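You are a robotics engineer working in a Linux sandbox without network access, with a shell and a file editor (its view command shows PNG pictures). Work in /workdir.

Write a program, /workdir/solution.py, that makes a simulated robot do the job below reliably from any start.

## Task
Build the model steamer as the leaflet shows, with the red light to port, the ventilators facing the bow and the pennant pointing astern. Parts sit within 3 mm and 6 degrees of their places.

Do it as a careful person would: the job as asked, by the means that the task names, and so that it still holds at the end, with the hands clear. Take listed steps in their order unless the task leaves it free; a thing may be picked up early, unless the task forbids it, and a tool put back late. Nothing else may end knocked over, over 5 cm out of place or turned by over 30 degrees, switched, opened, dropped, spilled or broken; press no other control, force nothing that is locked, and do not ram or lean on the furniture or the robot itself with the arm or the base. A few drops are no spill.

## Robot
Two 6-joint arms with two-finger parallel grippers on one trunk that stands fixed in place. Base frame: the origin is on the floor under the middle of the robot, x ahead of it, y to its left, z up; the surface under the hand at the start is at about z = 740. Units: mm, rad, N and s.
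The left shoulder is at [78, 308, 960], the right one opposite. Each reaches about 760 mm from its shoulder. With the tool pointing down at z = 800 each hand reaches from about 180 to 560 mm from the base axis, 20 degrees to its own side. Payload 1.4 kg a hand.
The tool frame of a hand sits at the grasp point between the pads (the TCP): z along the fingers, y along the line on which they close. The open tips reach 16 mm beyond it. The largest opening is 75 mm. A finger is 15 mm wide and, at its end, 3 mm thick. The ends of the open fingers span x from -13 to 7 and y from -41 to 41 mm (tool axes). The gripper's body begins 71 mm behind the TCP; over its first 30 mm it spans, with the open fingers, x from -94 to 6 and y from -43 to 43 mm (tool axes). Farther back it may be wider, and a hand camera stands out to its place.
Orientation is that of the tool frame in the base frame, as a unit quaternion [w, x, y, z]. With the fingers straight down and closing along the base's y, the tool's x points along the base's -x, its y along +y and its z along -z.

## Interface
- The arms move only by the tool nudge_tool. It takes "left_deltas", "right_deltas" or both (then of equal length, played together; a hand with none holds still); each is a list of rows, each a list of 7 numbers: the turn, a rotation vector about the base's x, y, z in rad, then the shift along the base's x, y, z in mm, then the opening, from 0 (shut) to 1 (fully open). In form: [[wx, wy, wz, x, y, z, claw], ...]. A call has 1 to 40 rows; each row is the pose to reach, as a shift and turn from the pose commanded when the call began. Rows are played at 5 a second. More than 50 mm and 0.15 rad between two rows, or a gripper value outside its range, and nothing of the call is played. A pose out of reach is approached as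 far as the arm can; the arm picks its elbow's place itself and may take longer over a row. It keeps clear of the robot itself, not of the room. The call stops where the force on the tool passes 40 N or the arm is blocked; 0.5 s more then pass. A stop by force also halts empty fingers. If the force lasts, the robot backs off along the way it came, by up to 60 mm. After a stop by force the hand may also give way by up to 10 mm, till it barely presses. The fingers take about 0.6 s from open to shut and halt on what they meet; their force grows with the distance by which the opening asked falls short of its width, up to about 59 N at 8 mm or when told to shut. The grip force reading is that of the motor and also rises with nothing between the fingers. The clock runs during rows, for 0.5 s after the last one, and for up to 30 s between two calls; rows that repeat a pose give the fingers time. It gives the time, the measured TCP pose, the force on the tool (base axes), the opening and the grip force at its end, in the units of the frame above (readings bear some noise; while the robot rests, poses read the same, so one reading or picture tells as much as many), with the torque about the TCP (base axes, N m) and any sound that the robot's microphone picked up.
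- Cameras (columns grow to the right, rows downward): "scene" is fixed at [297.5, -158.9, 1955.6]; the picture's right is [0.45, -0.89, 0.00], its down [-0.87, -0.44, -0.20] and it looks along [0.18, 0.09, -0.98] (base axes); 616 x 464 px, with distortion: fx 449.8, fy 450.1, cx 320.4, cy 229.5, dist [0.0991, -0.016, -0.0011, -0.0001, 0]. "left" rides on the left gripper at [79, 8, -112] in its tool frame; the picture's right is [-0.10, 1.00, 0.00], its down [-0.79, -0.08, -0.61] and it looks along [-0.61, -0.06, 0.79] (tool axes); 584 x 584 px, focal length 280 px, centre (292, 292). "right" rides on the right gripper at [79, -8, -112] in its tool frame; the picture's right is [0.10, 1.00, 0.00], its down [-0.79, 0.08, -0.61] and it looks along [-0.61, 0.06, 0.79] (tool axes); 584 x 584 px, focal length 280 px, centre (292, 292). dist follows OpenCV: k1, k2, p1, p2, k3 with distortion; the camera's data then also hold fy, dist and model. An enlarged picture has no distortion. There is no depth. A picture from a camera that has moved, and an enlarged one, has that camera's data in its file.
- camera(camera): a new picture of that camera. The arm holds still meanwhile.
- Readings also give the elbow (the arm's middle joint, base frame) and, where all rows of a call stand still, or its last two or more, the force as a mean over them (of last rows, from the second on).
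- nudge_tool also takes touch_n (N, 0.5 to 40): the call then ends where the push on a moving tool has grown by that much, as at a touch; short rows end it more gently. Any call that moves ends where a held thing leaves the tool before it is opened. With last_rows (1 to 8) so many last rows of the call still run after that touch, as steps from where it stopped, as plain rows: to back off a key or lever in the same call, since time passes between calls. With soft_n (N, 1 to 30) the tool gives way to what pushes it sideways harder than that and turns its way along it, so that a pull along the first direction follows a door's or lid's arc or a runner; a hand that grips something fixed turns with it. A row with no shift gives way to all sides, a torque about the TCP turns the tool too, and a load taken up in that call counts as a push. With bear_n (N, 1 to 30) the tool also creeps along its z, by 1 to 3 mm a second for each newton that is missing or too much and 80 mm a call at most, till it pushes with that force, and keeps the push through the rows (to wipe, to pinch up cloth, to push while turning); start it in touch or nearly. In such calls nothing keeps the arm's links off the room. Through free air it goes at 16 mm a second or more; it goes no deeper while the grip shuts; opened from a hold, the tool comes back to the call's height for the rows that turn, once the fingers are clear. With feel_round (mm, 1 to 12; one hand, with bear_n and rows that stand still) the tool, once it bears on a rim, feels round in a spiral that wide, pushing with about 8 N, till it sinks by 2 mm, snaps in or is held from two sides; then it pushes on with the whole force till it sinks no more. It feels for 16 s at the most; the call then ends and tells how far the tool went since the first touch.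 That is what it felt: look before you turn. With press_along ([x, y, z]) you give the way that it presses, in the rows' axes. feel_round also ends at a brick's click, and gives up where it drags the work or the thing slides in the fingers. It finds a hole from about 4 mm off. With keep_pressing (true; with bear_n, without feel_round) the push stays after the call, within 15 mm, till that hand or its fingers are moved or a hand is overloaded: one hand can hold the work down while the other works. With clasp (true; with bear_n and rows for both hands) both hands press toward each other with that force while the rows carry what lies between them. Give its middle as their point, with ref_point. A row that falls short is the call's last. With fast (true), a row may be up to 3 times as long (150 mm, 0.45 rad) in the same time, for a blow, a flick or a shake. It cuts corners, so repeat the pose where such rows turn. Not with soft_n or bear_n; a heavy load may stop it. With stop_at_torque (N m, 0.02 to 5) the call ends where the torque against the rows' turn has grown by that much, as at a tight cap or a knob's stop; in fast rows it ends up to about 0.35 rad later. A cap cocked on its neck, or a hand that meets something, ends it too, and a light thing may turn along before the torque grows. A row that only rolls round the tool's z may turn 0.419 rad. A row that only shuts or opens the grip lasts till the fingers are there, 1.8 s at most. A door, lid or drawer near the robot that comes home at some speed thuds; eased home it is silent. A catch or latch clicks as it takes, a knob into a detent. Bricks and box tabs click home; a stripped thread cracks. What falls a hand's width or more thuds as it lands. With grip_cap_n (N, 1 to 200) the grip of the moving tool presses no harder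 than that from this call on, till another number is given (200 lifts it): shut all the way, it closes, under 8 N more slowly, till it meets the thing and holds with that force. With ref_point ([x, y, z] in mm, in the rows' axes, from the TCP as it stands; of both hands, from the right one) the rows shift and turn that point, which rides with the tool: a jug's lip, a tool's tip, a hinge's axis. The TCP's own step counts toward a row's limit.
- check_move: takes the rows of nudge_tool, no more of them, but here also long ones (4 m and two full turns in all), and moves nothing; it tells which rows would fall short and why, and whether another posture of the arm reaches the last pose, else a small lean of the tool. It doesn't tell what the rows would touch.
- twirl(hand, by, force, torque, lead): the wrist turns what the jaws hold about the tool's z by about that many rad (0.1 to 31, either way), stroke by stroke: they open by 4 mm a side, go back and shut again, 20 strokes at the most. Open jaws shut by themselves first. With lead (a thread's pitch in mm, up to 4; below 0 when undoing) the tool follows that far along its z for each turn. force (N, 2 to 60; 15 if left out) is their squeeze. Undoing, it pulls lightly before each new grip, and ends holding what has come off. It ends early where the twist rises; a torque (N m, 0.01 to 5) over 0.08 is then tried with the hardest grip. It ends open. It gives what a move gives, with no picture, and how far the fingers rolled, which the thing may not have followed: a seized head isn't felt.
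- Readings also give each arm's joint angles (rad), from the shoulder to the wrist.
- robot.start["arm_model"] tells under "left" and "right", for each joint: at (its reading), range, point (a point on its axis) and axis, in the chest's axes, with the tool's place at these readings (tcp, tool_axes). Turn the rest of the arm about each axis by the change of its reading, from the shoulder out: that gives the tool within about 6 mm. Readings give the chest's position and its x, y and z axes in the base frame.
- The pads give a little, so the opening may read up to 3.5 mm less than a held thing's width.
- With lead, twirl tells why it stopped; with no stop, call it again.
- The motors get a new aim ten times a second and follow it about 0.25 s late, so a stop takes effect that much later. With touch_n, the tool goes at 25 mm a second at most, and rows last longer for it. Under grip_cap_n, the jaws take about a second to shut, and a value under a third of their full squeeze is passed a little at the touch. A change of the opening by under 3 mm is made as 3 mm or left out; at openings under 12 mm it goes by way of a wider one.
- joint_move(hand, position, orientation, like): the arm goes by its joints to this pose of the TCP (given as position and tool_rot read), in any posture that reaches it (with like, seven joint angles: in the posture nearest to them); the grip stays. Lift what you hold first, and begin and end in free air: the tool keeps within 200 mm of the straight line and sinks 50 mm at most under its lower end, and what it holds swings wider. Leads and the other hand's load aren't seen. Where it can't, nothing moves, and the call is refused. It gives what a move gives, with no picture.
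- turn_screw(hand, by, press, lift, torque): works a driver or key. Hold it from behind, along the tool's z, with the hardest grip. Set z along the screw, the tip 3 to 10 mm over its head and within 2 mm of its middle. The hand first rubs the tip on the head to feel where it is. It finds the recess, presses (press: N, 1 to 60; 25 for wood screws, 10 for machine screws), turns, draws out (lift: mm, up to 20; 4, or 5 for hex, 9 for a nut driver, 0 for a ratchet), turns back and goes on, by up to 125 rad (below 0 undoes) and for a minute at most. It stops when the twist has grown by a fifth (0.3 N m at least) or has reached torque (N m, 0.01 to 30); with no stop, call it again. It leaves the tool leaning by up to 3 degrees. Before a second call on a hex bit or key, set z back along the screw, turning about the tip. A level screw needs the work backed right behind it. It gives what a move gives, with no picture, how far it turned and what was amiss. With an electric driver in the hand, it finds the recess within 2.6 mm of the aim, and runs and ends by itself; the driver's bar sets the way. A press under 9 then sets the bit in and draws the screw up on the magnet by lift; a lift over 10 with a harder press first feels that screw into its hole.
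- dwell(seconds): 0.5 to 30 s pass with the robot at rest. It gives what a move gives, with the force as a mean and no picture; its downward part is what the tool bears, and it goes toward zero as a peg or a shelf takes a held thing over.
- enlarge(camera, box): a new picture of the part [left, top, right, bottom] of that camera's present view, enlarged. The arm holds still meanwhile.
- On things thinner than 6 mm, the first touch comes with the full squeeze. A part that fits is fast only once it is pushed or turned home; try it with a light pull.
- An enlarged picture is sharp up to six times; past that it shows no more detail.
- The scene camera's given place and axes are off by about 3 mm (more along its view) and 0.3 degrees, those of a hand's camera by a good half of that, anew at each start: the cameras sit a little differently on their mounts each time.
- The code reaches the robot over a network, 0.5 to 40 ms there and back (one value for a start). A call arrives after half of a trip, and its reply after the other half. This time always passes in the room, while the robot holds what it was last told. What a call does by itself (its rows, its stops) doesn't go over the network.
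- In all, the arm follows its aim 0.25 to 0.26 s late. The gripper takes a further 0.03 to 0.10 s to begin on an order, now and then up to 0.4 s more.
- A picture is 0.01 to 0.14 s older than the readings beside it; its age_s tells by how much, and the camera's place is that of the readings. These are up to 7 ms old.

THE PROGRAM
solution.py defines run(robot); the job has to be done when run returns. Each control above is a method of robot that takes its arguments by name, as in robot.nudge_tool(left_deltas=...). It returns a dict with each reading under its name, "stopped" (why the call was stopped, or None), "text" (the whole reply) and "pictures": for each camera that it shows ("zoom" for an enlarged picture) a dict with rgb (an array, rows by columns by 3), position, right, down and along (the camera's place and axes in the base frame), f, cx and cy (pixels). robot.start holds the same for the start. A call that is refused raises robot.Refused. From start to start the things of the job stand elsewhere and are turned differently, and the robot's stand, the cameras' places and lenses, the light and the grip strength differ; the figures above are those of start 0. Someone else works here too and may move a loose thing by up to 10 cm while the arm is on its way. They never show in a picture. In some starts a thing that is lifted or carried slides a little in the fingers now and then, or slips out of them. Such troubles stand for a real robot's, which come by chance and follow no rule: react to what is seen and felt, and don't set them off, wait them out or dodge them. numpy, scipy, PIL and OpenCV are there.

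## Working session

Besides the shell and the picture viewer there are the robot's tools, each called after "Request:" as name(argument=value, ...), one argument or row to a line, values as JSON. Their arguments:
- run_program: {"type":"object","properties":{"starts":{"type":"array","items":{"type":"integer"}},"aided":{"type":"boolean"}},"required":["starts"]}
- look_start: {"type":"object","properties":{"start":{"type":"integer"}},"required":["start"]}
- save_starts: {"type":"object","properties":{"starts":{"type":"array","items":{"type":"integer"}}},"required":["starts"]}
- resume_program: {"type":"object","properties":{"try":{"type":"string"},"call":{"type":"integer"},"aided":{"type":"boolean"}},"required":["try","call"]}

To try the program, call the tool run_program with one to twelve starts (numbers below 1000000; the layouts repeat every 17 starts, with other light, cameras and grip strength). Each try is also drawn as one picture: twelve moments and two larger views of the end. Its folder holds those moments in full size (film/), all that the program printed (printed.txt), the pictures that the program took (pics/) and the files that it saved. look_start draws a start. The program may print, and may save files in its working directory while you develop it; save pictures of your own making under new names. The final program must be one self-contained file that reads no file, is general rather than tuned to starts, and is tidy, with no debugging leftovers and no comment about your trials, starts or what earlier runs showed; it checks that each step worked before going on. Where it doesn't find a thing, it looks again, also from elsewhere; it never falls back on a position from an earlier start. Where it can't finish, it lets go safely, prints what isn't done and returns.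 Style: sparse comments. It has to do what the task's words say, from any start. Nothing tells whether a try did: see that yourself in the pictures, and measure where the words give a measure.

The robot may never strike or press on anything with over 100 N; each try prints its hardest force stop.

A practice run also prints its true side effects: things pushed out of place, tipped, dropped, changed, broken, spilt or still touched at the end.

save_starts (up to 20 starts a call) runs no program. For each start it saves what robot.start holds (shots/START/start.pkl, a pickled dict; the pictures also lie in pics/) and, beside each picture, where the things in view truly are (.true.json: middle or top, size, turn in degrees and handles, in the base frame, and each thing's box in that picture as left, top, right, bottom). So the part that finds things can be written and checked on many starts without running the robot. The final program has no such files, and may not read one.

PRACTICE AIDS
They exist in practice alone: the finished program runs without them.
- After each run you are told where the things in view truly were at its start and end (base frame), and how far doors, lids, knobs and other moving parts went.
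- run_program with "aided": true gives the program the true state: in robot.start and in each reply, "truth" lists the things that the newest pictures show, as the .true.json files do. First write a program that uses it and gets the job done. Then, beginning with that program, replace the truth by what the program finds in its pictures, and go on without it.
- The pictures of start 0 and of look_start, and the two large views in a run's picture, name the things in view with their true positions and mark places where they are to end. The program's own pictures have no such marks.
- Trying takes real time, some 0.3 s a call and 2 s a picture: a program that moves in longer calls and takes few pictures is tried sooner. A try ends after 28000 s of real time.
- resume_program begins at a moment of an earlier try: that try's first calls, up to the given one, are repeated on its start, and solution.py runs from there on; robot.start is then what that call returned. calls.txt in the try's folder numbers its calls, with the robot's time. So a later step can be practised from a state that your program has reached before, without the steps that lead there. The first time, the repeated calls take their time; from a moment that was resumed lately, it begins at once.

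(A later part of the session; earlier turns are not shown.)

```bash
cd /workdir && sed -n 620,1150p solution.py
```

```text
    if len(P) < 20:
        return [np.zeros(6)]

    def pixels(some):
        return pic.project((P - pivot) @ Rotation.from_rotvec(some[:, :3]).as_matrix().transpose(0, 2, 1) + pivot + some[:, None, 3:])[0]
    maps, scores, best = edge_maps(pic, slack), [], []
    for uv in map(pixels, np.array_split(moves, len(moves) // 250 + 1)):
        u, v = np.clip(uv + 0.5, 0, pic.size - 1).astype(int).transpose(2, 0, 1)
        scores.append((maps[bins, v, u] * pic.inside(uv)).sum(1))
    ranked = moves[np.argsort(-np.concatenate(scores))[:300]]
    for x, uv in zip(ranked, pixels(ranked)):
        if len(best) < keep and all(norm(uv - other, axis=1).max() > apart for _, other in best):
            best.append((x, uv))
    return [x for x, _ in best]

# ---------------------------------------------------------------- the arms

LOWEST = np.array([-140, -80, 27, -86, -86, -116]) * DEG
HIGHEST = np.array([140, 112, 154, 86, 86, 116]) * DEG
FRICTION = np.array([0.28, 0.95, 0.5, 0.5, 0.5, 0.4]) * DEG
SCATTER = np.array([0.13, 0.2, 0.25, 0.17, 0.13, 0.1]) * DEG
BACKLASH = 0.125 * DEG
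STIFFNESS = np.array([80, 80, 80, 10, 10, 10]) * 1000.0
WRIST_TO_TCP = np.array([44.0, 0.0, 166.35])
FOREARM, CRANK = math.hypot(60, 245), math.atan2(60, 245)
OPEN = 75.0
ASIDE, WATCHING = (65, 0, 90, 75, 0, 0), (38, 13, 88, 63, 66, 70)


def chain(q):
    """The tool's pose, and a point and the axis of each joint, seen from the arm's foot."""
    A = rz(q[0])
    shoulder = 20 * A[:, 0]
    elbow = shoulder + A @ ry(q[1]) @ (0, 0, 264)
    wrist = elbow + A @ ry(q[1] + q[2]) @ (-60, 0, 245)
    link = A @ ry(q[1] + q[2] + q[3])
    knuckle = wrist + 74 * link[:, 2]
    R = link @ rx(q[4]) @ rz(q[5])
    return (pose(knuckle + R @ WRIST_TO_TCP, R), np.array([np.zeros(3), shoulder, elbow, wrist, knuckle, knuckle]),
            np.array([UP, A[:, 1], A[:, 1], A[:, 1], link[:, 0], R[:, 2]]))


def unchain(T):
    """Joint angles for an array of tool poses; nan where the arm is too short."""
    R = T[..., :3, :3]
    w = T[..., :3, 3] - R @ WRIST_TO_TCP
    swing = np.arctan2(w[..., 1], w[..., 0])
    c, s = np.cos(swing)[..., None], np.sin(swing)[..., None]
    out, across = c * R[..., 0, :] + s * R[..., 1, :], c * R[..., 1, :] - s * R[..., 0, :]
    pitch = np.arctan2(out[..., 2], R[..., 2, 2]) % (2 * math.pi)
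    x, z = np.hypot(w[..., 0], w[..., 1]) - 20 - 74 * np.sin(pitch), w[..., 2] - 74 * np.cos(pitch)
    with np.errstate(invalid='ignore'):
        bend = np.arccos((x * x + z * z - 264 ** 2 - FOREARM ** 2) / (2 * 264 * FOREARM))
    lift = np.arctan2(x, z) - np.arctan2(FOREARM * np.sin(bend), 264 + FOREARM * np.cos(bend))
    return np.stack([swing, lift, bend + CRANK, pitch - lift - bend - CRANK,
                     -np.arcsin(np.clip(across[..., 2], -1, 1)), np.arctan2(across[..., 0], across[..., 1])], -1)


def leeway(q):
    """Degrees to the nearest joint limit."""
    return np.nan_to_num(np.minimum(q - LOWEST, HIGHEST - q).min(-1) / DEG, nan=-99.0)


def weight_torques(q):
    upper, fore, hand = np.sin(q[..., 1]), np.sin(q[..., 1] + q[..., 2] - CRANK), np.sin(q[..., 1:4].sum(-1))
    return np.stack([8.2 * upper + 4.7 * fore + 1.5 * hand, 4.7 * fore + 1.5 * hand, 1.5 * hand], -1)


def tool(p, yaw=0.0, tilt=0.0):
    return pose(p, rz(yaw) @ ry(math.pi - tilt))


class Trouble(Exception):
    """A step went wrong; the job looks again and goes on from what it sees."""


class Arm:
    """One arm. It learns from its pictures how far the real hand is from where the motors say."""

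    FOOT, JOINTS, SAG, MOUNT, PLAY, SLACK = (slice(a, b) for a, b in ((0, 6), (6, 12), (12, 15), (15, 21), (21, 27), (27, 30)))
    DOUBT = np.r_[[0.6 * DEG] * 3, 10, 10, 8, np.array([1, 1, 1.2, 3.5, 3, 3.5]) * DEG, np.array([0.03, 0.07, 0.25]) * DEG,
                  [0.2 * DEG] * 3, [1.7] * 3, np.array([0.13, 0.06, 0.06, 0.1, 0.13, 0.1]) * DEG, [0.35] * 3]

    def __init__(self, robot, hand, gripper):
        self.robot, self.hand, self.gripper, self.side = robot, hand, gripper, 1.0 if hand == 'left' else -1.0
        self.foot = pose((60, 300 * self.side, 960))
        self.error, self.cov = np.zeros(30), np.diag(self.DOUBT ** 2)
        self.error[self.SAG] = np.array([0.05, 0.1, 0.65]) * DEG
        self.q, self.lost, self.bias, self.mate, self.resting = None, 0.0, np.zeros(6), None, False
        self.read(robot.start)
        first = robot.start['pictures'][hand]
        self.mount = inv(self.foot @ chain(self.q)[0]) @ camera_pose(first)
        self.f, self.size = first['f'], len(first['rgb'])
        self.aim, self.claw, self.squeeze, self.fingers_found = self.q.copy(), 1.0, 200, False
        self.held, self.grasp, self.grip, self.grip_doubt, self.in_step = None, None, None, None, False

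    def angles(self, q, doubt, told):
        """Refines joint angles, doubtful by so many degrees, by the tool's pose as told."""
        T, points, axes = chain(q)
        J, W = np.c_[axes, np.cross(axes, T[:3, 3] - points)].T, spread(0.05, 0.08)
        return q + np.linalg.solve(J.T @ W @ J + np.eye(6) / (doubt * DEG) ** 2, J.T @ W @ gap(self.foot @ T, told))

    def read(self, reply):
        j, s = reply[self.hand + '_joint angles'], -self.side
        q = np.array([s * j[0], j[1], j[3], j[4], s * (j[5] - math.pi / 2), s * j[6]])
        w, *xyz = reply[self.hand + '_tool_rot']
        told = pose(reply[self.hand + '_position'], Rotation.from_quat([*xyz, w]).as_matrix())
        self.width, q = float(reply[self.hand + '_grip_width']), self.angles(q, 0.04, told)
        if self.q is not None:
            moved = np.abs(q - self.q)
            self.lost = np.clip(self.lost - 0.9 * (q[0] - self.q[0]), -BACKLASH, BACKLASH)
            keep = np.ones(30)
            keep[self.PLAY] = np.exp(-moved / (1.0 * DEG) - moved.max() / (30 * DEG))
            keep[self.SLACK] = math.exp(-moved.max() / (10 * DEG))
            self.error *= keep
            self.cov = self.cov * np.outer(keep, keep) + np.diag(self.DOUBT ** 2 * (1 - keep ** 2))
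        self.q, self.oriented, self.twin = q, False, None

    def onlooker(self):
        """A copy that finds itself in its pictures without teaching the arm; it lasts until the arm moves."""
        if self.twin is None:
            self.twin = copy.copy(self)
            self.twin.resting = True
            self.twin.error, self.twin.cov = self.error.copy(), self.cov + np.diag(self.DOUBT ** 2) / 36
        return self.twin

    def bent(self, q):
        out = self.error[self.JOINTS] + self.error[self.PLAY] + 0 * q
        out[..., 0] += self.lost
        out[..., 1:4] += weight_torques(q) * self.error[self.SAG]
        return out

    def base(self):
        e = self.error
        return pose(self.foot[:3, 3] + e[3:6] + e[self.SLACK], rotmat(e[:3]))

    def pose(self, q=None):
        q = self.q if q is None else q
        return self.base() @ chain(q + self.bent(q))[0]

    def eye(self):
        e = self.error[self.MOUNT]
        return twist(e, self.mount[:3, 3]) @ self.mount

    def solve(self, T):
        q = unchain(inv(self.base()) @ T)
        return q - self.bent(q - self.error[self.JOINTS])

    def jacobian(self, point, q=None):
        q = self.q if q is None else q
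        base = self.base()
        _, points, axes = chain(q + self.bent(q))
        axes = axes @ base[:3, :3].T
        return np.c_[axes, np.cross(axes, point - apply(base, points))].T

    def limb(self, q):
        """For each row of joint angles, points along the underside of the wrist, its motor and the forearm."""
        q = q + self.bent(q)
        upper, fore, link = (np.stack([np.sin(a), np.cos(a)], -1) for a in (q[:, 1], q[:, 1:3].sum(1) - CRANK, q[:, 1:4].sum(1)))
        wrist = 264 * upper + FOREARM * fore + (20, 0)
        motor = [wrist + 74 * link + k * link[:, ::-1] * (-1, 1) for k in (0, 40, 78)]
        line = np.stack([*motor, wrist + 37 * link, *[wrist - k * fore for k in (0, 35, 70, 110)]], 1)
        c, s = np.cos(q[:, :1]), np.sin(q[:, :1])
        return apply(self.base(), np.concatenate([np.stack([c * line[..., 0] - s * y, s * line[..., 0] + c * y, line[..., 1] - 42], -1)
                                                  for y in (-22, 22)], 1))

    def posture(self, degrees):
        """Joint angles given for the left arm."""
        return np.multiply(degrees, (self.side, 1, 1, 1, self.side, self.side)) * DEG

    def links(self, q):
        """The whole arm, roughly, as bodies."""
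        T, joints, _ = chain(q)
        bars = [pose(a, Rotation.align_vectors([b - a], [UP])[0].as_matrix()) for a, b in zip(joints[1:3], joints[2:4])]
        return [(self.gripper.link, self.foot @ bar, 0.0) for bar in (*bars, T @ pose((-38, 0, -275)))]

    def sensitivity(self, point, with_arm=True):
        """How each unknown error turns the camera about a point and shifts it there."""
        T, J = self.pose(), self.jacobian(point)
        R, lens = T[:3, :3], apply(T, self.mount[:3, 3])
        H = np.zeros((6, 30))
        H[:3, 15:18], H[3:, 15:18], H[3:, 18:21] = R, np.cross(R.T, point - lens).T, R
        if with_arm:
            H[:3, :3], H[3:, :3] = np.eye(3), np.cross(np.eye(3), point - self.foot[:3, 3]).T
            H[3:, 3:6] = H[3:, self.SLACK] = np.eye(3)
            H[:, self.JOINTS] = H[:, self.PLAY] = J
            H[:, self.SAG] = J[:, 1:4] * weight_torques(self.q)
        return H

    def learn(self, camera, pivot, info, with_arm=True):
        """Takes in where the camera was found, from evidence of that weight about the pivot."""
        H = self.sensitivity(pivot, with_arm)
        S, gain = H @ self.cov @ H.T, self.cov @ H.T
        before = self.pose()
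        for _ in range(3):
            now = (self.pose() if with_arm else before) @ self.eye()
            self.error += gain @ np.linalg.solve(S, motion(camera @ inv(now), pivot))
        self.cov -= gain @ np.linalg.solve(info @ S + np.eye(6), info) @ gain.T
        self.cov = (self.cov + self.cov.T) / 2

    def camera(self):
        return self.pose() @ self.eye()

    def doubt(self, pivot, with_arm=True):
        H = self.sensitivity(pivot, with_arm)
        return H @ self.cov @ H.T

    def play(self, path, opening=None, **options):
        """Commands a row of joint angles after another, with more rows between those that lie too far apart."""
        if opening is not None:
            self.claw = min(1.0, max(0.0, opening / OPEN))
        path = list(path)
        while path:
            origin, last, rows = chain(self.aim)[0], self.aim, [np.zeros(6)]
            while path and len(rows) <= 40 and norm(rows[-1][:3]) < 2:
                row = gap(origin, chain(path[0])[0])
                if max(norm((row - rows[-1])[:3]), norm((row - rows[-1])[3:]) * 0.003, np.abs(path[0] - last).max()) > 0.145:
                    path.insert(0, (last + path[0]) / 2)
                else:
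                    rows.append(row)
                    last = path.pop(0)
            reply = self.robot.nudge_tool(**{self.hand + '_deltas': [[*row.tolist(), self.claw] for row in rows[1:]]}, **options)
            self.read(reply)
            self.aim = np.array(last)
            if reply['stopped'] or np.abs(self.q - self.aim).max() > 10 * DEG:
                self.aim, self.in_step = self.q.copy(), False
                raise Trouble(f"the arm stopped short: {reply['stopped']}")
            if self.held and self.width < 2.5:
                raise Trouble('the part has left the fingers')

    def jump(self, q):
        """Goes to joint angles by an absolute order, which also tells what the arm is aiming at."""
        T = self.foot @ chain(q)[0]
        x, y, z, w = Rotation.from_matrix(T[:3, :3]).as_quat().tolist()
        s = -self.side
        like = [float(a) for a in (s * q[0], q[1], 0, q[2], q[3], s * q[4] + math.pi / 2, s * q[5])]
        with contextlib.suppress(self.robot.Refused):
            self.read(self.robot.joint_move(hand=self.hand, position=T[:3, 3].tolist(), orientation=[w, x, y, z], like=like))
            self.aim, self.in_step = np.array(q), True

    def rows(self, via, step):
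        """Splits a path in joint space into rows of about step mm."""
        path, last = [], via[0]
        for q in via[1:]:
            move = gap(chain(last)[0], chain(q)[0])
            n = int(max(norm(move[3:]) / step, norm(move[:3]) / (0.003 * step), np.abs(q - last).max() / (0.003 * step))) + 1
            path += [last + (q - last) * (i + 1) / n for i in range(n)]
            last = q
        return path

    def leaning(self, via, step):
        """Rows through joint angles that lean into each joint's friction on the way."""
        path = np.array([self.q, *self.rows([self.q, *via], step)])
        lean = FRICTION * np.clip(np.diff(path, axis=0) / (0.04 * DEG), -1, 1)
        return [self.q + lean[0], *(path[1:] + lean)]

    def follow(self, via, step=35.0, opening=None, free=True):
        """Moves through joint angles; in free air it learns how far the joints come to rest from their aim."""
        ahead = self.leaning(via, step)
        self.bias *= math.exp(-norm(via[-1] - self.q) / (40 * DEG))
        self.play([*ahead, ahead[-1], via[-1]] - self.bias, opening)
        miss = (self.q - via[-1]) * free
        self.bias = np.clip(self.bias + 0.7 * (miss - np.clip(miss, -SCATTER / 2, SCATTER / 2)), -1.5 * DEG, 1.5 * DEG)

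    def glide(self, T, step=8.0):
        """Moves the tool along a straight line, as far as it reaches."""
        start = self.pose()
        move = gap(start, T)
        n = int(norm(move[3:]) / 10) + 1
        via = self.solve(np.array([twist(move * (i + 1) / n, start[:3, 3]) @ start for i in range(n)]))
        via = list(itertools.takewhile(lambda q: leeway(q) > min(-4, leeway(self.q) - 1) and q[2] > min(LOWEST[2], self.q[2] - DEG), via))
        if via:
            self.follow(via, step)

    def draw(self, rise, force):
        """Draws a thing up out of a hole. Lagging joints pull sideways and wedge it, so a straight pull leads them."""
        start = self.pose()
        via = self.solve(np.array([shifted(start, UP * h) for h in np.linspace(-1, rise, 5)]))
        self.follow(via + force * self.jacobian(start[:3, 3])[5] / STIFFNESS, 5.0, free=False)

    def lowered(self, depth):
        """The joint angles that lower the tool by the shoulder alone; friction holds the other joints where they are."""
        return self.q - np.eye(6)[1] * depth / self.jacobian(self.pose()[:3, 3])[5, 1]

    def press(self, q, point, force, stir):
        """Moves to joint angles, presses down there at a point while stirring sideways (both in N), and eases off."""
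        ahead = self.leaning([q], 2.5)
        give = self.jacobian(point, q)[3:].T / STIFFNESS[:, None]
        loads = [-UP * force * k for k in (0, 0.4, 0.8)] + [rz(k * math.pi / 3) @ (stir, 0, -force) for k in range(7)]
        way = [*ahead, *[ahead[-1] + give @ load for load in (*loads, loads[2])], q]
        self.play(way - self.bias)

    def trim(self, offset, T, weight, tries):
        """Brings the frame at offset from the tool to the pose T, by as few joints as will do, until the weighted error is below one."""
        for tried in range(tries):
            now = self.pose() @ offset
            miss, J = weight @ gap(now, T), weight @ self.jacobian(now[:3, 3])
            if norm(miss) < 1 + 0.12 * tried:
                return
            options = []
            for count in range(1, 7):
                for joints in map(list, itertools.combinations(range(6), count)):
                    A, dq = J[:, joints], np.zeros(6)
                    dq[joints] = np.linalg.solve(A.T @ A + np.eye(count) / (2 * DEG) ** 2, A.T @ miss)
                    scatter = norm(A, axis=0) * np.hypot(SCATTER[joints], 0.15 * dq[joints])
                    blocked = leeway(self.q + dq) < min(0, leeway(self.q))
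                    options.append((norm(miss - J @ dq) ** 2 + norm(scatter) ** 2 + 1e3 * blocked, dq))
            dq = min(options, key=lambda option: option[0])[1]
            dq *= min(1, 3 * DEG / np.abs(dq).max())
            dq[0] += (self.lost + math.copysign(BACKLASH, dq[0])) * bool(dq[0])
            self.follow([self.q + dq], 8.0)

    def picture(self, data):
        if self.resting:  # it creeps meanwhile
            self.q = self.angles(self.q, 0.5, camera_pose(data) @ inv(self.mount))
        return self.mount_picture(Picture(data))

    def mount_picture(self, pic):
        pic.T = self.camera()
        mate = inv(pic.T) @ self.mate.pose()
        pic.hand = [*self.gripper.bodies(inv(self.eye()), self.width, 1.2),
                    *self.gripper.bodies(mate, self.mate.width, 1.8)[:2], (self.gripper.body, mate, 4.0)]
        return pic

    def shoot(self):
        return self.picture(self.robot.camera(camera=self.hand)['pictures'][self.hand])

    def enlarge(self, centre, half):
        half = min(max(half, self.size / 12), self.size / 2)
        centre = np.clip(centre, half, self.size - half)
        box = [int(round(v)) for v in (*(centre - half), *(centre + half))]
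        return self.picture(self.robot.enlarge(camera=self.hand, box=box)['pictures']['zoom'])

    def zoom(self, point, radius):
        x, y, depth = apply(inv(self.camera()), point)
        return self.enlarge(self.size / 2 + self.f * np.array([x, y]) / depth, self.f * radius / depth)


# ---------------------------------------------------------------- the hand, free space and grasps


class Hand:
    """The gripper's shape in tool axes."""

    def __init__(self):
        rings = [[(x, y, z) for x in (front, back) for y in (0, thick)] for z, front, back, thick in
                 ((16, 6.2, -5.3, 2.8), (1.6, 7.2, -18, 4.7), (-13.4, 8.2, -27.3, 6.7), (-40, 11, -44, 14.4))]
        blade = [np.array(a + b) for a, b in zip(rings, rings[1:])]
        root = [(x, y, z) for x, z, thick in ((11, -57, 19.5), (-60, -57, 19.5), (-60, -31, 13)) for y in (0, thick)]
        solids = [*blade[:2], np.array(rings[2] + root), box(-92, -58, 0, 24, -60, -41)]
        self.fingers, self.blades = ([Shape([(s * (1, side, 1), 'dark') for s in some], step) for side in (1, -1)]
                                     for some, step in ((solids, 1.2), (blade, 0.5)))
        for shape in self.blades:
            shape.length[(np.abs(shape.along[:, 2]) < 0.05) & (shape.edge[:, 2] < 15)] = 0
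        palm = [(box(-94, 6, -43, 43, -101, -57), 'dark'), (rod(31, -200, -101, -44, 0, 12), 'dark')]
        self.palm = Shape(palm, 2.5)
        self.body = Shape([*palm, (box(70, 102, -24, 24, -138, -106), 'dark'), (box(-14, 72, -12, 12, -132, -116), 'dark')], 2.5)
        self.link = Shape([(rod(66, -50, 295, n=10), 'dark')], 40)
        finger = np.vstack([self.fingers[0].points, self.fingers[0].edge, self.fingers[0].skin])
        low = finger[:, 2] > -8
        self.tip = thinned(finger[low], 3.0)
        self.finger = np.vstack([self.tip, thinned(finger[~low], 8.0)])
        self.rest = thinned(np.vstack([self.body.points, self.body.edge, self.body.skin]), 14.0)

    def points(self, width):
        finger = self.finger + (0, width / 2, 0)
        return np.vstack([finger, finger * (1, -1, 1), self.rest])

    def corners(self, width):
        finger = self.fingers[0].points + (0, width / 2, 0)
        return np.vstack([finger, finger * (1, -1, 1), self.body.points])

    def from_trunk(self, Ts):
        """How far the hand, at each pose, stays ahead of the space that the robot keeps free around itself."""
        return (Ts[:, 0, :3] @ self.body.points.T).min(1) + Ts[:, 0, 3] - 150 + np.maximum(np.abs(Ts[:, 1, 3]) - 420, 0)

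    def bodies(self, T, width, margin=0.0):
        fingers = [(f, T @ pose((0, s * width / 2, 0)), margin) for f, s in zip(self.fingers, (1, -1))]
        return [*fingers, (self.palm, T, margin)]

    @staticmethod
    def pad_depth(x, z):
        """How far inside the outline of a finger a point lies."""
        return np.minimum(np.minimum(7.2 - x - 0.07 * z, 16 - z),
                          np.minimum(0.75 * (x + 5.3) - 0.66 * (z - 16), 0.85 * (x + 18) - 0.53 * (z - 1.6)))


class Room:
    """The heights of all that stands on the table, also swollen by several margins."""

    CELL, CORNER, SIZE = 1.5, np.array([60.0, -800.0]), (720, 1066)
    SWELL = (0, 1, 2, 3, 5, 8, 13)

    def __init__(self, bodies, seated=None):
        """Whatever a seated (shape, pose) slides over is left out."""
        heights = np.full(self.SIZE, MAT_TOP - MAT_THICK, np.float32)
        for shape, T in bodies:
            for points, planes in zip(shape.solids, shape.planes):
                self.add(heights, apply(T, points), planes @ inv(T))
        if seated:
            shape, T = seated
            covered = np.zeros(self.SIZE, np.float32)
            self.add(covered, apply(T, shape.solids[0]), shape.planes[0] @ inv(T))
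            heights[covered > 0] = np.minimum(heights[covered > 0], T[2, 3])
        self.heights, self.levels = heights, []
        for more in np.diff((0, *self.SWELL)):
            y, x = np.mgrid[-more:more + 1, -more:more + 1]
            heights = cv2.dilate(heights, (np.hypot(x, y) < more + 0.5).astype(np.uint8))
            self.levels.append(heights.ravel())

    def add(self, heights, points, planes):
        low = np.clip((points[:, :2].min(0) - self.CORNER) / self.CELL - 1, 0, self.SIZE).astype(int)
        high = np.clip((points[:, :2].max(0) - self.CORNER) / self.CELL + 2, 0, self.SIZE).astype(int)
        x, y = (self.CORNER[k] + self.CELL * np.arange(low[k], high[k]) for k in (0, 1))
        top, bottom = np.full((len(x), len(y)), points[:, 2].max()), -np.inf
        for a, b, c, d in planes:
            z = (0.4 * math.hypot(a, b) - d - a * x[:, None] - b * y) / (c if abs(c) > 1e-4 else 1e-4)
            top, bottom = (np.minimum(top, z), bottom) if c > -1e-4 else (top, np.maximum(bottom, z))
        patch = heights[low[0]:high[0], low[1]:high[1]]
        patch[:] = np.maximum(patch, np.where(top >= bottom, top, 0))

    def cells(self, P):
        i = np.clip((P[..., 0] - self.CORNER[0]) / self.CELL + 0.5, 0, self.SIZE[0] - 1).astype(np.int32)
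        j = np.clip((P[..., 1] - self.CORNER[1]) / self.CELL + 0.5, 0, self.SIZE[1] - 1).astype(np.int32)
        return i * self.SIZE[1] + j

    def hit(self, eye, ray, above):
        """Where a ray first comes within a height of what stands below it."""
        P = eye + np.outer(np.arange(40, 1500, 1.5), unit(ray))
        below = P[:, 2] < self.heights.ravel()[self.cells(P)] + above
        return P[below.argmax() if below.any() else -1]

    def above(self, P):
        """For each set of points, their least height above whatever stands near them."""
        return (P[..., 2] - self.levels[-1][self.cells(P)]).min(-1)

    def clearance(self, Ts, points, steep=1.0):
        """The free margin around points carried at each pose, up to 19.5 mm; room beneath counts steep times."""
        out = np.empty(len(Ts))
        points = points.astype(np.float32)
        for first in range(0, len(Ts), 200):
            T = Ts[first:first + 200].astype(np.float32)
            P = points @ T[:, :3, :3].transpose(0, 2, 1) + T[:, None, :3, 3]
            cells = self.cells(P)
            out[first:first + 200] = np.max([np.minimum(max(n * self.CELL, 0.5), steep * (P[..., 2] - level[cells]).min(1))
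                                             for n, level in zip(self.SWELL, self.levels)], 0)
        return out


class Grasps:
    """Ways to pinch a part: the tool's poses in the part's axes, the widths, and a cost for flimsiness."""

    def __init__(self, found):
        self.T, self.width, self.cost = (np.array(column) for column in zip(*found))

    def only(self, chosen):
        return Grasps(zip(self.T[chosen], self.width[chosen], self.cost[chosen]))

    def snagging(self, hand, shape, drop):
        """For each grasp, whether the part meets the opened fingers as it drops."""
        P = (thinned(shape.edge, 3.0) - UP * drop - self.T[:, None, :3, 3]) @ self.T[:, :3, :3]
        outside = np.abs(P[..., 1]) - self.width[:, None] / 2
        return ((outside > 3) & (outside < 14) & (hand.pad_depth(P[..., 0], P[..., 2]) > -1)).any(1)


def judge_pinch(P, mass_centre, hand, most_skew):
    """The middle, the width and the cost of pinching points P, given in tool axes; None if that is unsound."""
    depth = hand.pad_depth(P[:, 0], P[:, 2])
    inner, near = P[depth > 0.3], P[depth > -2.2]
    if len(inner) < 10:
        return None
    low, high = inner[:, 1].min(), inner[:, 1].max()
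    middle, width = (low + high) / 2, high - low
    beyond = max(low - near[:, 1].min(), near[:, 1].max() - high)
    if beyond > 1.8 or width < 4:
        return None
    one, other = inner[inner[:, 1] < low + 0.5][:, ::2], inner[inner[:, 1] > high - 0.5][:, ::2]
    skew = norm(np.maximum(np.maximum(one.min(0) - other.max(0), other.min(0) - one.max(0)), 0)) / width
    behind = P[P[:, 2] < -36][::3] - (0, middle, 0)
    if skew > most_skew or len(behind) and hand.body.distance(behind, 6.0).min() < 6:
        return None
    patch = norm(one.std(0)) + norm(other.std(0))
    contact = (one.mean(0) + other.mean(0)) / 2
    overhang, margin = norm(contact - mass_centre[::2]), hand.pad_depth(*contact)
    return middle, width, (6 * skew + (3 + overhang / 8) / (1 + patch) + 4 * max(0, 1 - margin / (7 if width < 8 else 4.5)) + beyond
                           + max(0, width - 60) / 6)


def would_spin(P, axis, hand):
    """Whether pinching points P, given in tool axes, turns them about an axis (point, direction)."""
    P = P[hand.pad_depth(P[:, 0], P[:, 2]) > -2]
    one, other = (np.ptp(apply(twist(np.r_[axis[1] * a * DEG, 0, 0, 0], axis[0]), P)[:, 1]) for a in (12, -12))
    return abs(one - other) > 1


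def pinches(kind, hand, turns, anchors, up):
    """For each turn of the hand (with its cost and the skew that it may have): the soundest pinch, and sound ones that keep the hand far off."""
    pad_spots = np.array([(0.5, 0, 12), (-4, 0, 10), (0, 0, 8), (-9, 0, 4), (-1.5, 0, 3), (-4, 0, -2), (2.8, 0, 12), (3, 0, 6),
                          *[(0.5, 0, 13.8)] * (kind.widest < 8)])
    surface = thinned(np.vstack([kind.shape.edge, kind.shape.skin]), max(0.8, kind.shape.radius / 45))
    found = []
    for R, extra, most_skew in turns:
        turned, sound = surface @ R, []
        for anchor in anchors @ R:
            close = turned[(norm((turned - anchor)[:, ::2], axis=1) < 45) | (turned[:, 2] < anchor[2] - 30)]
            for origin in anchor - pad_spots:
                grasp = judge_pinch(close - origin, kind.mass_centre @ R - origin, hand, most_skew)
                if grasp and grasp[1] < kind.widest and not (kind.spins and would_spin(close - origin, (-origin, R[2]), hand)):
                    sound.append((pose(R @ (origin + (0, grasp[0], 0)), R), grasp[1], grasp[2] + extra))
        likings = [(0, 0, 0), 0.15 * up, 0.8 * up, 3 * up, -0.3 * R[:, 2], -0.5 * up * np.sign(R[:, 2] @ up)] if sound else []
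        found += [sound[i] for i in {np.argmin([cost - T[:3, 3] @ liking for T, _, cost in sound]) for liking in likings}]
    return found


def find_grasps(kind, hand):
    """Pinches across the part's sides."""
    pitches = [*range(-168, -100, 12), *range(-96, 97, 6), *range(108, 181, 12)]
    turns = [(rz(turn * DEG) @ rx(lean * DEG) @ ry(math.pi - pitch * DEG), abs(lean) / 4 + (lean / 14) ** 2, 0.3 if lean else 0.1)
             for turn, lean, pitch in itertools.product(kind.pinch_turns, kind.leans, pitches) if not lean or -40 < pitch < 80]
    return pinches(kind, hand, turns, kind.pinch_at, UP)


def rough_grasps(kind, hand, T):
    """Level pinches from all sides of a part that has fallen over; it may turn as the fingers shut."""
    turns = [(T[:3, :3].T @ tool((0, 0, 0), yaw * DEG, pitch * DEG)[:3, :3], 4.0, 0.75)
             for yaw in range(0, 360, 10) for pitch in range(-24, 55, 12)]
    return pinches(kind, hand, turns, np.array([kind.mass_centre, kind.shape.centre + 1.2 * T[2, :3]]), T[2, :3])


# ---------------------------------------------------------------- what stands on the table, and moving among it
```

```bash
cd /workdir && sed -n 1150,1560p solution.py
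```

```text
class Part:
    def __init__(self, name, kind, T):
        self.name, self.kind, self.shape, self.T = name, kind, kind.shape, T
        self.step, self.refusals, self.changes, self.witness = None, 0, 0, []

    def middle(self):
        return apply(self.T, self.shape.centre)


class Site:
    """The ship, the parts and the two arms."""

    def __init__(self, robot):
        self.robot, self.hand, self.kinds, self.likes = robot, Hand(), make_kinds(), colour_likes()
        self.slipway, self.belly, self.easel = Shape(slipway(), 1.2), Shape(belly(), 8), Shape(easel(), 20)
        self.unknown = Shape([(box(-600, 600, -300, 300, 0, 85), 'dark'), (box(200, 380, -270, -210, 0, 160), 'dark')], 50)
        self.ship_parts, self.deck_fittings = Shape(trim(), 8), Shape(slipway()[1:-3] + slipway()[-1:], 8)
        self.arms = [Arm(robot, hand, self.hand) for hand in ('left', 'right')]
        self.arms[0].mate, self.arms[1].mate = self.arms[::-1]
        self.ship, self.parts, self.former, self.surveyed = None, [], [], False
        self.overviews = [self.overview(robot.start['pictures']['scene'])]
        self.scene, self.surveys, self.mislaid, self.struck, self.pinches, self.handled = None, 0, [], {}, {}, set()
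        self.failed, self.stopovers = {name: [] for name in self.kinds}, dict.fromkeys(self.kinds, 0)

    def overview(self, data):
        """A picture of the fixed camera that knows where the arms hide the table."""
        pic = Picture(data)
        pic.hand = [(shape, inv(pic.T) @ T, margin) for arm in self.arms for shape, T, margin in arm.links(arm.q)]
        return pic

    def grasps(self, part):
        """The ways to pinch a part; those like ones that have failed cost more."""
        if part.name not in self.pinches:
            self.pinches[part.name] = find_grasps(part.kind, self.hand)
        rough = rough_grasps(part.kind, self.hand, part.T) if part.T[2, 2] < 0.98 and part in self.lying() else []
        grasps = Grasps(self.pinches[part.name] + rough)
        for T in self.failed[part.name]:
            unlike = norm(grasps.T[:, None, :3, :3] - part.kind.same[:, :3, :3] @ T[:3, :3], axis=(2, 3)).min(1)
            grasps.cost += 3 * np.exp(-(unlike / 0.3) ** 2)
        return grasps

    def carrier(self, step):
        """The shape and the pose of what a step's part sits on."""
        name = LEAFLET[step][1]
        if name is None:
            return self.slipway, self.ship
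        return next(((p.shape, p.T) for p in self.parts if p.name == name and p.step is not None), None)

    def seat(self, step):
        _, _, offset, turn, _ = LEAFLET[step]
        return self.carrier(step)[1] @ pose(offset, rz(turn * DEG))

    def sockets(self, name):
        """The pegs and holes that take a part: their poses, their depths and whose they are."""
        family = next((names for names in (RACK_HOLES, ('red light', 'green light')) if name in names), [name])
        taken = [part.step for part in self.parts]
        found = [(self.seat(k), row[4], row[0]) for k, row in enumerate(LEAFLET) if row[0] in family and self.carrier(k) and k not in taken]
        found += [(self.ship @ pose(hole), 20, owner) for owner, hole in RACK_HOLES.items() if owner in family]
        return [(T, lead, owner) for T, lead, owner in found if owner != 'flagstaff' or name == owner]

    def strike_off(self, part):
        """Gives up a part's place; it has to be looked for."""
        self.parts = [p for p in self.parts if p is not part]
        self.mislaid.append((part.name, part.middle()))
        self.struck.setdefault(part.name, []).append(part.middle())

    def fixtures(self):
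        return [(self.slipway, self.ship), *[(p.shape, p.T) for p in self.parts if p.step is not None]]

    def lying(self, but=None):
        held = [arm.held for arm in self.arms]
        return [p for p in self.parts if p is not but and p not in held]

    def room(self, but=None, surveyed=False, step=None):
        if self.ship is None:
            return Room([])
        fast = [self.slipway, self.easel] + [self.unknown] * (not (self.surveyed or surveyed))
        return Room([*[(shape, self.ship) for shape in fast], *[(p.shape, p.T) for p in self.lying(but)]],
                    None if step is None else (but.shape, self.seat(step)))

    def blockers(self, but=(), fixtures=True):
        """All that may hide something from a camera."""
        bodies = [(p.shape, p.T, 0.5) for p in self.lying() if p not in but and (fixtures or p.step is None)]
        bodies += [(self.belly, self.ship, 0.0)] + [(self.slipway, self.ship, -0.3)] * fixtures
        return bodies + [(arm.held.shape, arm.pose() @ arm.grip, 1.0) for arm in self.arms if arm.held and arm.held not in but]

    def carried(self, arm, width):
        points = self.hand.points(width)
        if arm.held:
            points = np.vstack([points, apply(arm.grip, thinned(arm.held.shape.edge, 6.0))])
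        return points

    def way(self, arm, goal, room, points):
        """The shortest way to joint angles that keeps the points clear of everything, and how much room it lacks."""
        def margins(qs):
            Ts = np.array([arm.pose(q) for q in qs])
            return Ts, np.c_[room.clearance(Ts, points), self.hand.from_trunk(Ts) / 4, room.above(arm.limb(qs)) / 4]

        def lack(qs):
            Ts, have = margins(qs)
            gone = norm(Ts[:, None, :3, 3] - ends[:, :3, 3], axis=2)
            return (np.minimum((19, 0, 0), (at_ends - (1.6, 1, 1) + 0.2 * gone[..., None]).min(1)) - have).max(1)
        nodes = np.array([arm.q, goal])
        ends, at_ends = margins(nodes)
        rng = np.random.default_rng(0)
        eased = [shifted(T @ pose((0, 0, -back)), UP * rise) for T in ends for back in (0, 35, 80) for rise in (0, 35, 80, 150)]
        folds = np.array([(0, -7, 0, 0, 0, 0), (0, -18, 0, 0, 0, 0), (0, -24, 20, 0, 0, 0), (0, -40, 25, 0, 0, 0)]) * DEG
        strays = nodes[0] + rng.random((30, 1)) * (goal - arm.q) + rng.normal((0, -25, 0, 0, 0, 0), 18, (30, 6)) * DEG
        more = np.vstack([arm.solve(np.array(eased)), (nodes[:, None] + folds).reshape(-1, 6), strays])
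        more = more[(leeway(more) > 0) & (norm(more[:, None] - nodes, axis=2).min(1) > DEG)]
        nodes = np.vstack([nodes, more[lack(more) < 8]])
        costs, lacks = norm(nodes[:, None] - nodes, axis=2) + 0.05, {}
        while True:
            before, path = dijkstra(costs, False, 1, True)[1], [0]
            while path[-1] != 1:
                path.append(before[path[-1]])
            legs = [(min(leg), max(leg)) for leg in zip(path, path[1:])]
            if all(leg in lacks for leg in legs):
                return nodes[path[1:]], max(lacks[leg] for leg in legs)
            for i, j in set(legs) - set(lacks):
                lacks[i, j] = short = max(0, lack(np.array(arm.rows(nodes[[i, j]], 12.0))).max()) if len(lacks) < 400 else 99
                costs[i, j] = costs[j, i] = costs[i, j] + 0.1 * short + 0.03 * short ** 2

    def travel(self, arm, goal, room, opening=None):
        if np.isnan(goal).any():
            raise Trouble('out of reach')
        if not arm.in_step or np.abs(arm.q - arm.aim).max() > 3 * DEG:
            arm.jump(np.clip(arm.q, LOWEST, HIGHEST))
        width = max(opening or 0, arm.width)
        sweep = np.vstack([self.hand.points(w) for w in np.linspace(arm.width, width, 4)])
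        cramped = width > arm.width + 3 and room.clearance(arm.pose()[None], sweep)[0] < 15
        via, lack = self.way(arm, goal, room, self.carried(arm, arm.width if cramped else width))
        if lack > 14:
            raise Trouble('no free way')
        arm.follow(via, opening=None if cramped else opening)
        if cramped:
            arm.play([arm.aim], opening)

    def park(self, arm, angles=ASIDE):
        if np.abs(arm.q - arm.posture(angles)).max() > 5 * DEG:
            self.travel(arm, arm.posture(angles), self.room(), None if arm.held else OPEN)

    def viewpoint(self, arm, target, distance, room, tilt=15, turn=0, wanted=()):
        """Joint angles that show the target from about that far, with the tool about so tilted and turned; wanted points are in sight."""
        radial = math.atan2(*(target - arm.foot[:3, 3])[1::-1])
        sight = unit(np.array([-0.2, 0, 1]))
        options = np.array(list(itertools.product((0.55, 0.7, 0.85, 1, 1.2, 1.4), range(-30, 61, 10), range(-100, 101, 20))))
        Ts = np.array([tool(target, radial + b * DEG, a * DEG) @ pose(-arm.mount[:3, 3] - sight * distance * k)
                       for k, a, b in options])
        qs = arm.solve(Ts)
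        cost = 6 * np.abs(options[:, 0] - 1) + np.abs(options[:, 1] - tilt) / 15 + np.abs(options[:, 2] - turn) / 30
        good = np.flatnonzero((leeway(qs) > 3) & (np.hypot(*(Ts[:, :2, 3] - arm.foot[:2, 3]).T) > 150) & (Ts[:, 0, 3] > 190))
        good = good[(room.clearance(Ts[good], self.carried(arm, OPEN)) > 19) & (room.above(arm.limb(qs[good])) > 10)] if len(good) else good
        if not len(good):
            raise Trouble('no place to look from')
        for i in good if len(wanted) else ():
            cost[i] -= 16 * unhidden((Ts[i] @ arm.mount)[:3, 3], wanted, self.blockers()).mean()
        return qs[good[cost[good].argmin()]]


# ---------------------------------------------------------------- finding the ship and the parts


def level(T, z):
    return pose((*T[:2, 3], z), rz(yaw_of(T)))


def find_ship(site, pics):
    """The ship's pose from the green board in pictures of the scene camera, and that camera's true pose."""
    x, y = np.mgrid[100:1100:3.0, -800:800:3.0]
    green = np.zeros(x.shape, np.uint8)
    for pic in pics:
        uv = pic.project(np.dstack([x, y, np.full_like(x, MAT_TOP)]))[0]
        r, g, b = (pic.sample(uv) * pic.inside(uv)[..., None]).transpose(2, 0, 1)
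        green |= cv2.morphologyEx(((g > 1.17 * r + 2) & (g > 1.03 * b)).astype(np.uint8), cv2.MORPH_OPEN, np.ones((4, 4)))
    size = (round((MAT[1] - MAT[0]) / 3), round((MAT[3] - MAT[2]) / 3))
    guesses = []
    for angle in range(0, 180, 2):
        turn = cv2.getRotationMatrix2D((x.shape[1] / 2, x.shape[0] / 2), angle, 1) + [[0, 0, 50], [0, 0, 150]]
        turned = cv2.warpAffine(green.astype(np.float32), turn, (x.shape[1] + 100, x.shape[0] + 300))
        score = sum(cv2.boxFilter(turned, -1, (size[0] + k, size[1] + k), normalize=False) for k in (-6, -3, 0))
        _, most, _, at = cv2.minMaxLoc(score)
        column, row = cv2.invertAffineTransform(turn) @ (*at, 1)
        guesses.append((most, pose((100 + 3 * row, -800 + 3 * column, MAT_TOP), rz((90 - angle) * DEG))))
    middle = max(guesses, key=lambda guess: guess[0])[1]
    fits = []
    for turn, shift in itertools.product((0, math.pi), (0, -15, 15)):
        T = middle @ pose(R=rz(turn)) @ pose((shift, -(MAT[2] + MAT[3]) / 2, 0))
        fit = align(pics, [(site.slipway, T)], T[:3, 3], spread((0.3, 0.3, 3), (15, 15, 5)), [(site.belly, T, 0.0)], 20)
        fits.append((fit.support, fit.move @ T))
    support, seen = max(fits, key=lambda fit: fit[0])
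    ship = level(seen, MAT_TOP)
    return ship, ship @ inv(seen) @ pics[0].T, support


def view_centre(site, pic):
    """The point of the ship or the table that the middle of a picture shows."""
    ray, eye = unit(pic.rays(pic.size * (0.5, 0.35))), pic.T[:3, 3]
    return eye + ray * np.clip((eye[2] - MAT_TOP - 40) / max(-ray[2], 0.1), 100, 500)


def sight(arm, pics, bodies, pivot, own, blockers, reach=3.0, start=None, **care):
    """Fits bodies, themselves doubtful by own, to an arm's pictures."""
    return align(pics, bodies, pivot, np.linalg.inv(arm.doubt(pivot) + own), blockers, reach, start, **care)


def accept(arm, pics, fit, pivot, own):
    """Shares out a fitted motion between the arm's belief and the bodies; gives the bodies' share."""
    doubt, before = arm.doubt(pivot), arm.camera()
    share = doubt @ np.linalg.solve(doubt + own, motion(fit.move, pivot))
    arm.learn(inv(twist(share, pivot)) @ before, pivot, np.linalg.solve(np.eye(6) + fit.info @ own, fit.info))
    for pic in pics:
        arm.mount_picture(pic)
    return arm.camera() @ inv(before) @ fit.move


def vague(turn, shift, R=np.eye(3)):
    return np.linalg.inv(spread(turn, shift, R))


def hunt(arm, pic, bodies, pivot, own, blockers):
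    """Fits bodies to a picture from many beginnings."""
    doubt, wrist, rng = arm.doubt(pivot), apply(arm.pose(), -WRIST_TO_TCP), np.random.default_rng(0)

    def best_of(starts, *others):
        fits = [sight(arm, [pic], bodies, pivot, own, blockers, 14 * norm(pivot - pic.T[:3, 3]) / pic.f, x) for x in starts]
        return max([*fits, *others], key=lambda fit: fit.support * fit.count ** 0.25)
    steps = np.linspace(-1, 1, 15) * min(12 * DEG, 2.5 * math.sqrt(np.trace(doubt[:3, :3])))
    turns = np.array(list(itertools.product(steps, steps, steps, [0], [0], [0])))
    fit = best_of([None, *[motion(twist(x, wrist), pivot) for x in best_moves(pic, bodies, wrist, blockers, turns, 18)]])
    for tries in range(10):
        if fit.support < 0.62 or not tries:
            scatter = np.linalg.solve(np.eye(6) + doubt @ fit.info / 1500, doubt)
            fit = best_of(rng.multivariate_normal(motion(fit.move, pivot), (scatter + scatter.T) / 2, 4), fit)
    return fit


def convincing(fit):
    """The support that a fit needs where it goes against what was believed."""
    return np.interp(fit.count, (300, 1000), (0.55, 0.42))


def orient(site, arm, pics):
    """Tells the arm where it is from the ship in its pictures, the widest first."""
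    pivot, own = view_centre(site, pics[0]), vague(0.05, 0.15)
    bodies, blockers = site.fixtures(), site.blockers(fixtures=False)
    pixel = norm(pivot - pics[0].T[:3, 3]) / pics[0].f

    def fitted(lost):
        fit = (hunt(arm, pics[0], bodies, pivot, own, blockers) if lost
               else sight(arm, pics[:1], bodies, pivot, own, blockers, 12 * pixel))
        fit = sight(arm, pics, bodies, pivot, own, blockers, 3 * pixel, motion(fit.move, pivot))
        x = motion(fit.move, pivot)
        return fit, x @ np.linalg.solve(arm.doubt(pivot) + own, x)
    fit, surprise = fitted(np.trace(arm.doubt(pivot)[:3, :3]) > (1.2 * DEG) ** 2)
    if fit.count > 40 and (fit.support < 0.5 or surprise > 30):
        kept = arm.cov
        arm.cov = kept + np.diag(np.r_[arm.DOUBT[:15] ** 2 / 6, np.zeros(15)])
        again = fitted(True)
        if again[0].support > max(convincing(again[0]), fit.support + (0.06 if surprise < 25 else -0.02)):
            fit, surprise = again
        else:
            arm.cov = kept
    good = fit.count > 40 and fit.support > (0.35 if surprise < 25 else convincing(fit))
    if good:
        accept(arm, pics, fit, pivot, own)
    arm.oriented = good


def find_fingers(site, arm, pics):
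    """Tells the arm how its camera sits, from the open fingers in its pictures."""
    T = arm.pose()
    bodies = [(blade, T @ pose((-0.9, side * (arm.width / 2 + 0.2), -0.6))) for blade, side in zip(site.hand.blades, (1, -1))]
    prior = np.linalg.inv(arm.doubt(T[:3, 3], False))
    for pic in pics:
        pic.hand = []
    fit = align(pics[:1], bodies, T[:3, 3], prior, reach=4.5)
    fit = align(pics, bodies, T[:3, 3], prior, reach=1.2, start=motion(fit.move, T[:3, 3]))
    if fit.support > 0.3:
        info = np.linalg.solve(np.eye(6) + fit.info @ vague(0.4, 0.3), fit.info)
        arm.learn(inv(fit.move) @ pics[0].T, T[:3, 3], info, False)
    for pic in pics:
        arm.mount_picture(pic)
    return fit.support > 0.3


# ---------------------------------------------------------------- searching for the parts


SHADES = [np.arange(-1.4, 1.9, 0.03), np.arange(-1.7, 0.9, 0.03), np.arange(2.3, 5.62, 0.08)]


def colour_likes():
    """For each colour, twelve times the log of how likely every shade is."""
    likes = [-0.5 * sum(((axis - m) / v).astype(np.float32) ** 2 for axis, m, v in zip(np.ix_(*SHADES), mean, vary)).ravel()
             - math.log(np.prod(vary)) for mean, vary in COLOURS.values()]
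    return np.array([(12 * np.maximum(like, -2.5)).astype(np.int8) for like in likes])


class View:
    """A picture with the shade of each pixel, what is known to show there, and how well that explains the shade."""

    HIDDEN, ELSEWHERE, ON_TABLE, ON_MAT, ON_DECK, ON_PART = range(6)

    def __init__(self, site, pic):
        self.pic, self.likes, self.hull = pic, site.likes, [(site.belly, site.ship, 0.0), (site.slipway, site.ship, -0.3)]
        self.scale = pic.f / norm(view_centre(site, pic) - pic.T[:3, 3])
        self.shows = np.ones(pic.size[::-1], np.uint8)
        self.paint([apply(site.ship, box(*TABLE, -10, -10))], self.ON_TABLE)
        self.paint([apply(site.ship, box(*MAT, 0, 0))], self.ON_MAT)
        for shape in (site.belly, site.easel, site.ship_parts):
            self.paint([apply(site.ship, points) for points in shape.solids], self.ELSEWHERE)
        self.paint([apply(site.ship, mirrored([(0.98 * x, 0.94 * y, MAIN_DECK) for x, y in SHEER]))], self.ON_DECK)
        self.paint([apply(T, points) for shape, T, _ in pic.fingers() for points in shape.solids], self.HIDDEN)
        logs = np.log(pic.rgb + np.float32(6))
        feature = np.dstack([logs[..., 0] - logs[..., 1], logs[..., 2] - logs[..., 1], logs.mean(2)])
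        casts = np.vstack([np.zeros((300, 3)), *[feature[::6, ::6][self.shows[::6, ::6] == where] - COLOURS[colour][0]
                                                 for where, colour in ((self.ON_TABLE, 'wood'), (self.ON_MAT, 'mat'))]])
        feature -= np.clip(np.median(casts[norm(casts[:, :2], axis=1) < 0.17], 0), -0.15, 0.15).astype(np.float32)
        bins = [np.round((feature[..., k] - axis[0]) / (axis[1] - axis[0])).astype(int) for k, axis in enumerate(SHADES)]
        self.shade = np.ravel_multi_index(bins, tuple(map(len, SHADES)), 'clip').astype(np.int32)
        wood, shade, glare, mat = self.likes[-4:, self.shade]
        self.bare = np.max([wood, shade, mat, np.where(np.isin(self.shows, (self.ON_TABLE, self.ON_DECK)), glare - 12, 0)], 0).clip(6)
        self.explained = self.bare.copy()
        self.cover([(site.deck_fittings, site.ship)])

    def corners(self, points):
        """The outline of a convex solid in the picture."""
        depth = (points - self.pic.T[:3, 3]) @ self.pic.T[:3, 2] - 20
        cut = [(points[i] * depth[j] - points[j] * depth[i]) / (depth[j] - depth[i])
               for i in np.flatnonzero(depth <= 0) for j in np.flatnonzero(depth > 0)]
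        points = np.vstack([points[depth > 0], *cut])
        return [cv2.convexHull(np.round(self.pic.project(points)[0]).astype(np.int32))] if len(points) > 2 else []

    def paint(self, solids, value):
        for corners in filter(None, map(self.corners, solids)):
            cv2.fillPoly(self.shows, corners, value)
            cv2.polylines(self.shows, corners, True, value, 3)

    def cover(self, bodies):
        """Takes in that these bodies show in the picture, each solid in front of those that begin lower."""
        solids = [(apply(T, points), colour) for shape, T in bodies for points, colour in zip(shape.solids, shape.colours)]
        front = np.zeros(self.shows.shape, np.uint8)
        for points, colour in sorted(solids, key=lambda solid: solid[0][:, 2].min()):
            cv2.fillPoly(front, self.corners(points), int(colour) + 1)
        for colour in np.unique(front[front > 0]) - 1:
            near = cv2.dilate((front == colour + 1).astype(np.uint8), np.ones((int(2 * self.scale) * 2 + 3,) * 2)) > 0
            self.explained[near] = np.maximum(self.explained[near], self.likes[colour, self.shade[near]] + 6)
            self.shows[near & (self.shows != self.HIDDEN)] = self.ON_PART

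    def odds(self, colours, at=np.s_[:, :]):
        """How much pixels speak for these colours, from -1 to 1."""
        return np.clip((self.likes[colours, self.shade[at]].astype(np.float32) - self.explained[at]) / 36, -1, 1)

    def match(self, shape, Ts, chosen, in_front=False):
        """For each pose: the pixels that speak for it less those against, the open pixels, and all its pixels."""
        pic = self.pic
        R = Ts[:, :3, :3].transpose(0, 2, 1)
        P = shape.skin[chosen] @ R + Ts[:, None, :3, 3]
        uv, depth = pic.project(P)
        facing = ((pic.T[:3, 3] - P) * (shape.skin_normal[chosen] @ R)).sum(2)
        area = np.maximum(facing, 0) * pic.f ** 2 / np.maximum(depth, 30) ** 3
        u, v = np.clip(uv + 0.5, 0, pic.size - 1).astype(int).transpose(2, 0, 1)
        odds, shows = self.odds(shape.skin_colour[chosen], (v, u)), self.shows[v, u]
        seen = area * pic.inside(uv, 0) * (shows != self.HIDDEN) * np.where((shows == self.ON_PART) & (odds < 0.1), 1.0 if in_front else 0.25, 1)
        return (seen * odds).sum(1), seen.sum(1), area.sum(1)

    def seeds(self, kind):
        """Pixels around which the kind's colours gather, and how strongly."""
        shape = kind.shape
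        shares = np.bincount(shape.skin_colour, 1.2 + shape.skin_normal[:, 2])
        shares = shares / shares.sum()
        blur = self.scale * np.sort(shape.high - shape.low)[1:].mean() / 3.5
        shrink = max(1, int(blur / 2.5))
        found = 0
        for colour in np.flatnonzero(shares > 0.04):
            dense = cv2.blur(np.maximum(self.odds(colour), 0) * (self.shows >= self.ON_TABLE), (shrink, shrink))
            near, far = (cv2.GaussianBlur(dense[::shrink, ::shrink], (0, 0), k * blur / shrink) for k in (1, 3))
            found = found + np.sqrt(shares[colour] * np.clip(near - 0.7 * far, 0, shares[colour]))
        peaks = np.argwhere((found >= cv2.dilate(found, np.ones((9, 9)))) & (found > 0.22))
        return [(found[v, u], np.array([u, v]) * shrink) for v, u in peaks]


def best_views(views, shape, T, count):
    """The views that show most of a body, each from another place."""
    areas = np.array([view.match(shape, T[None], slice(0, 200))[1:] for view in views])[..., 0]
    seen, whole = areas.T
    for i in np.flatnonzero(seen):
        seen[i] *= unhidden(views[i].pic.T[:3, 3], apply(T, shape.skin[:30]), views[i].hull).mean()
    chosen = []
    for i in np.argsort(-seen ** 2 / np.maximum(whole, 1e-6)):
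        fresh = all(view.pic.f != views[i].pic.f or norm(view.pic.T - views[i].pic.T) > 5 for view in chosen)
        if fresh and len(chosen) < count and seen[i] > 0.4 * whole[i] > 0:
            chosen.append(views[i])
    return chosen


def laid(kind, Rs, places, ground):
    """Poses with these turns, the middle over these places, lowered onto the ground."""
    Ts = np.tile(np.eye(4), (len(Rs), 1, 1))
    Ts[:, :3, :3] = Rs
    Ts[:, :2, 3] = places - (Rs @ kind.shape.centre)[:, :2]
    P = kind.rim @ Rs.transpose(0, 2, 1) + Ts[:, None, :3, 3]
    Ts[:, 2, 3] = (ground.heights.ravel()[ground.cells(P)] - P[..., 2]).max(1)
    return Ts


def distinct(kind, Ts, scores, keep):
    """The indices of the best poses that differ from each other."""
```

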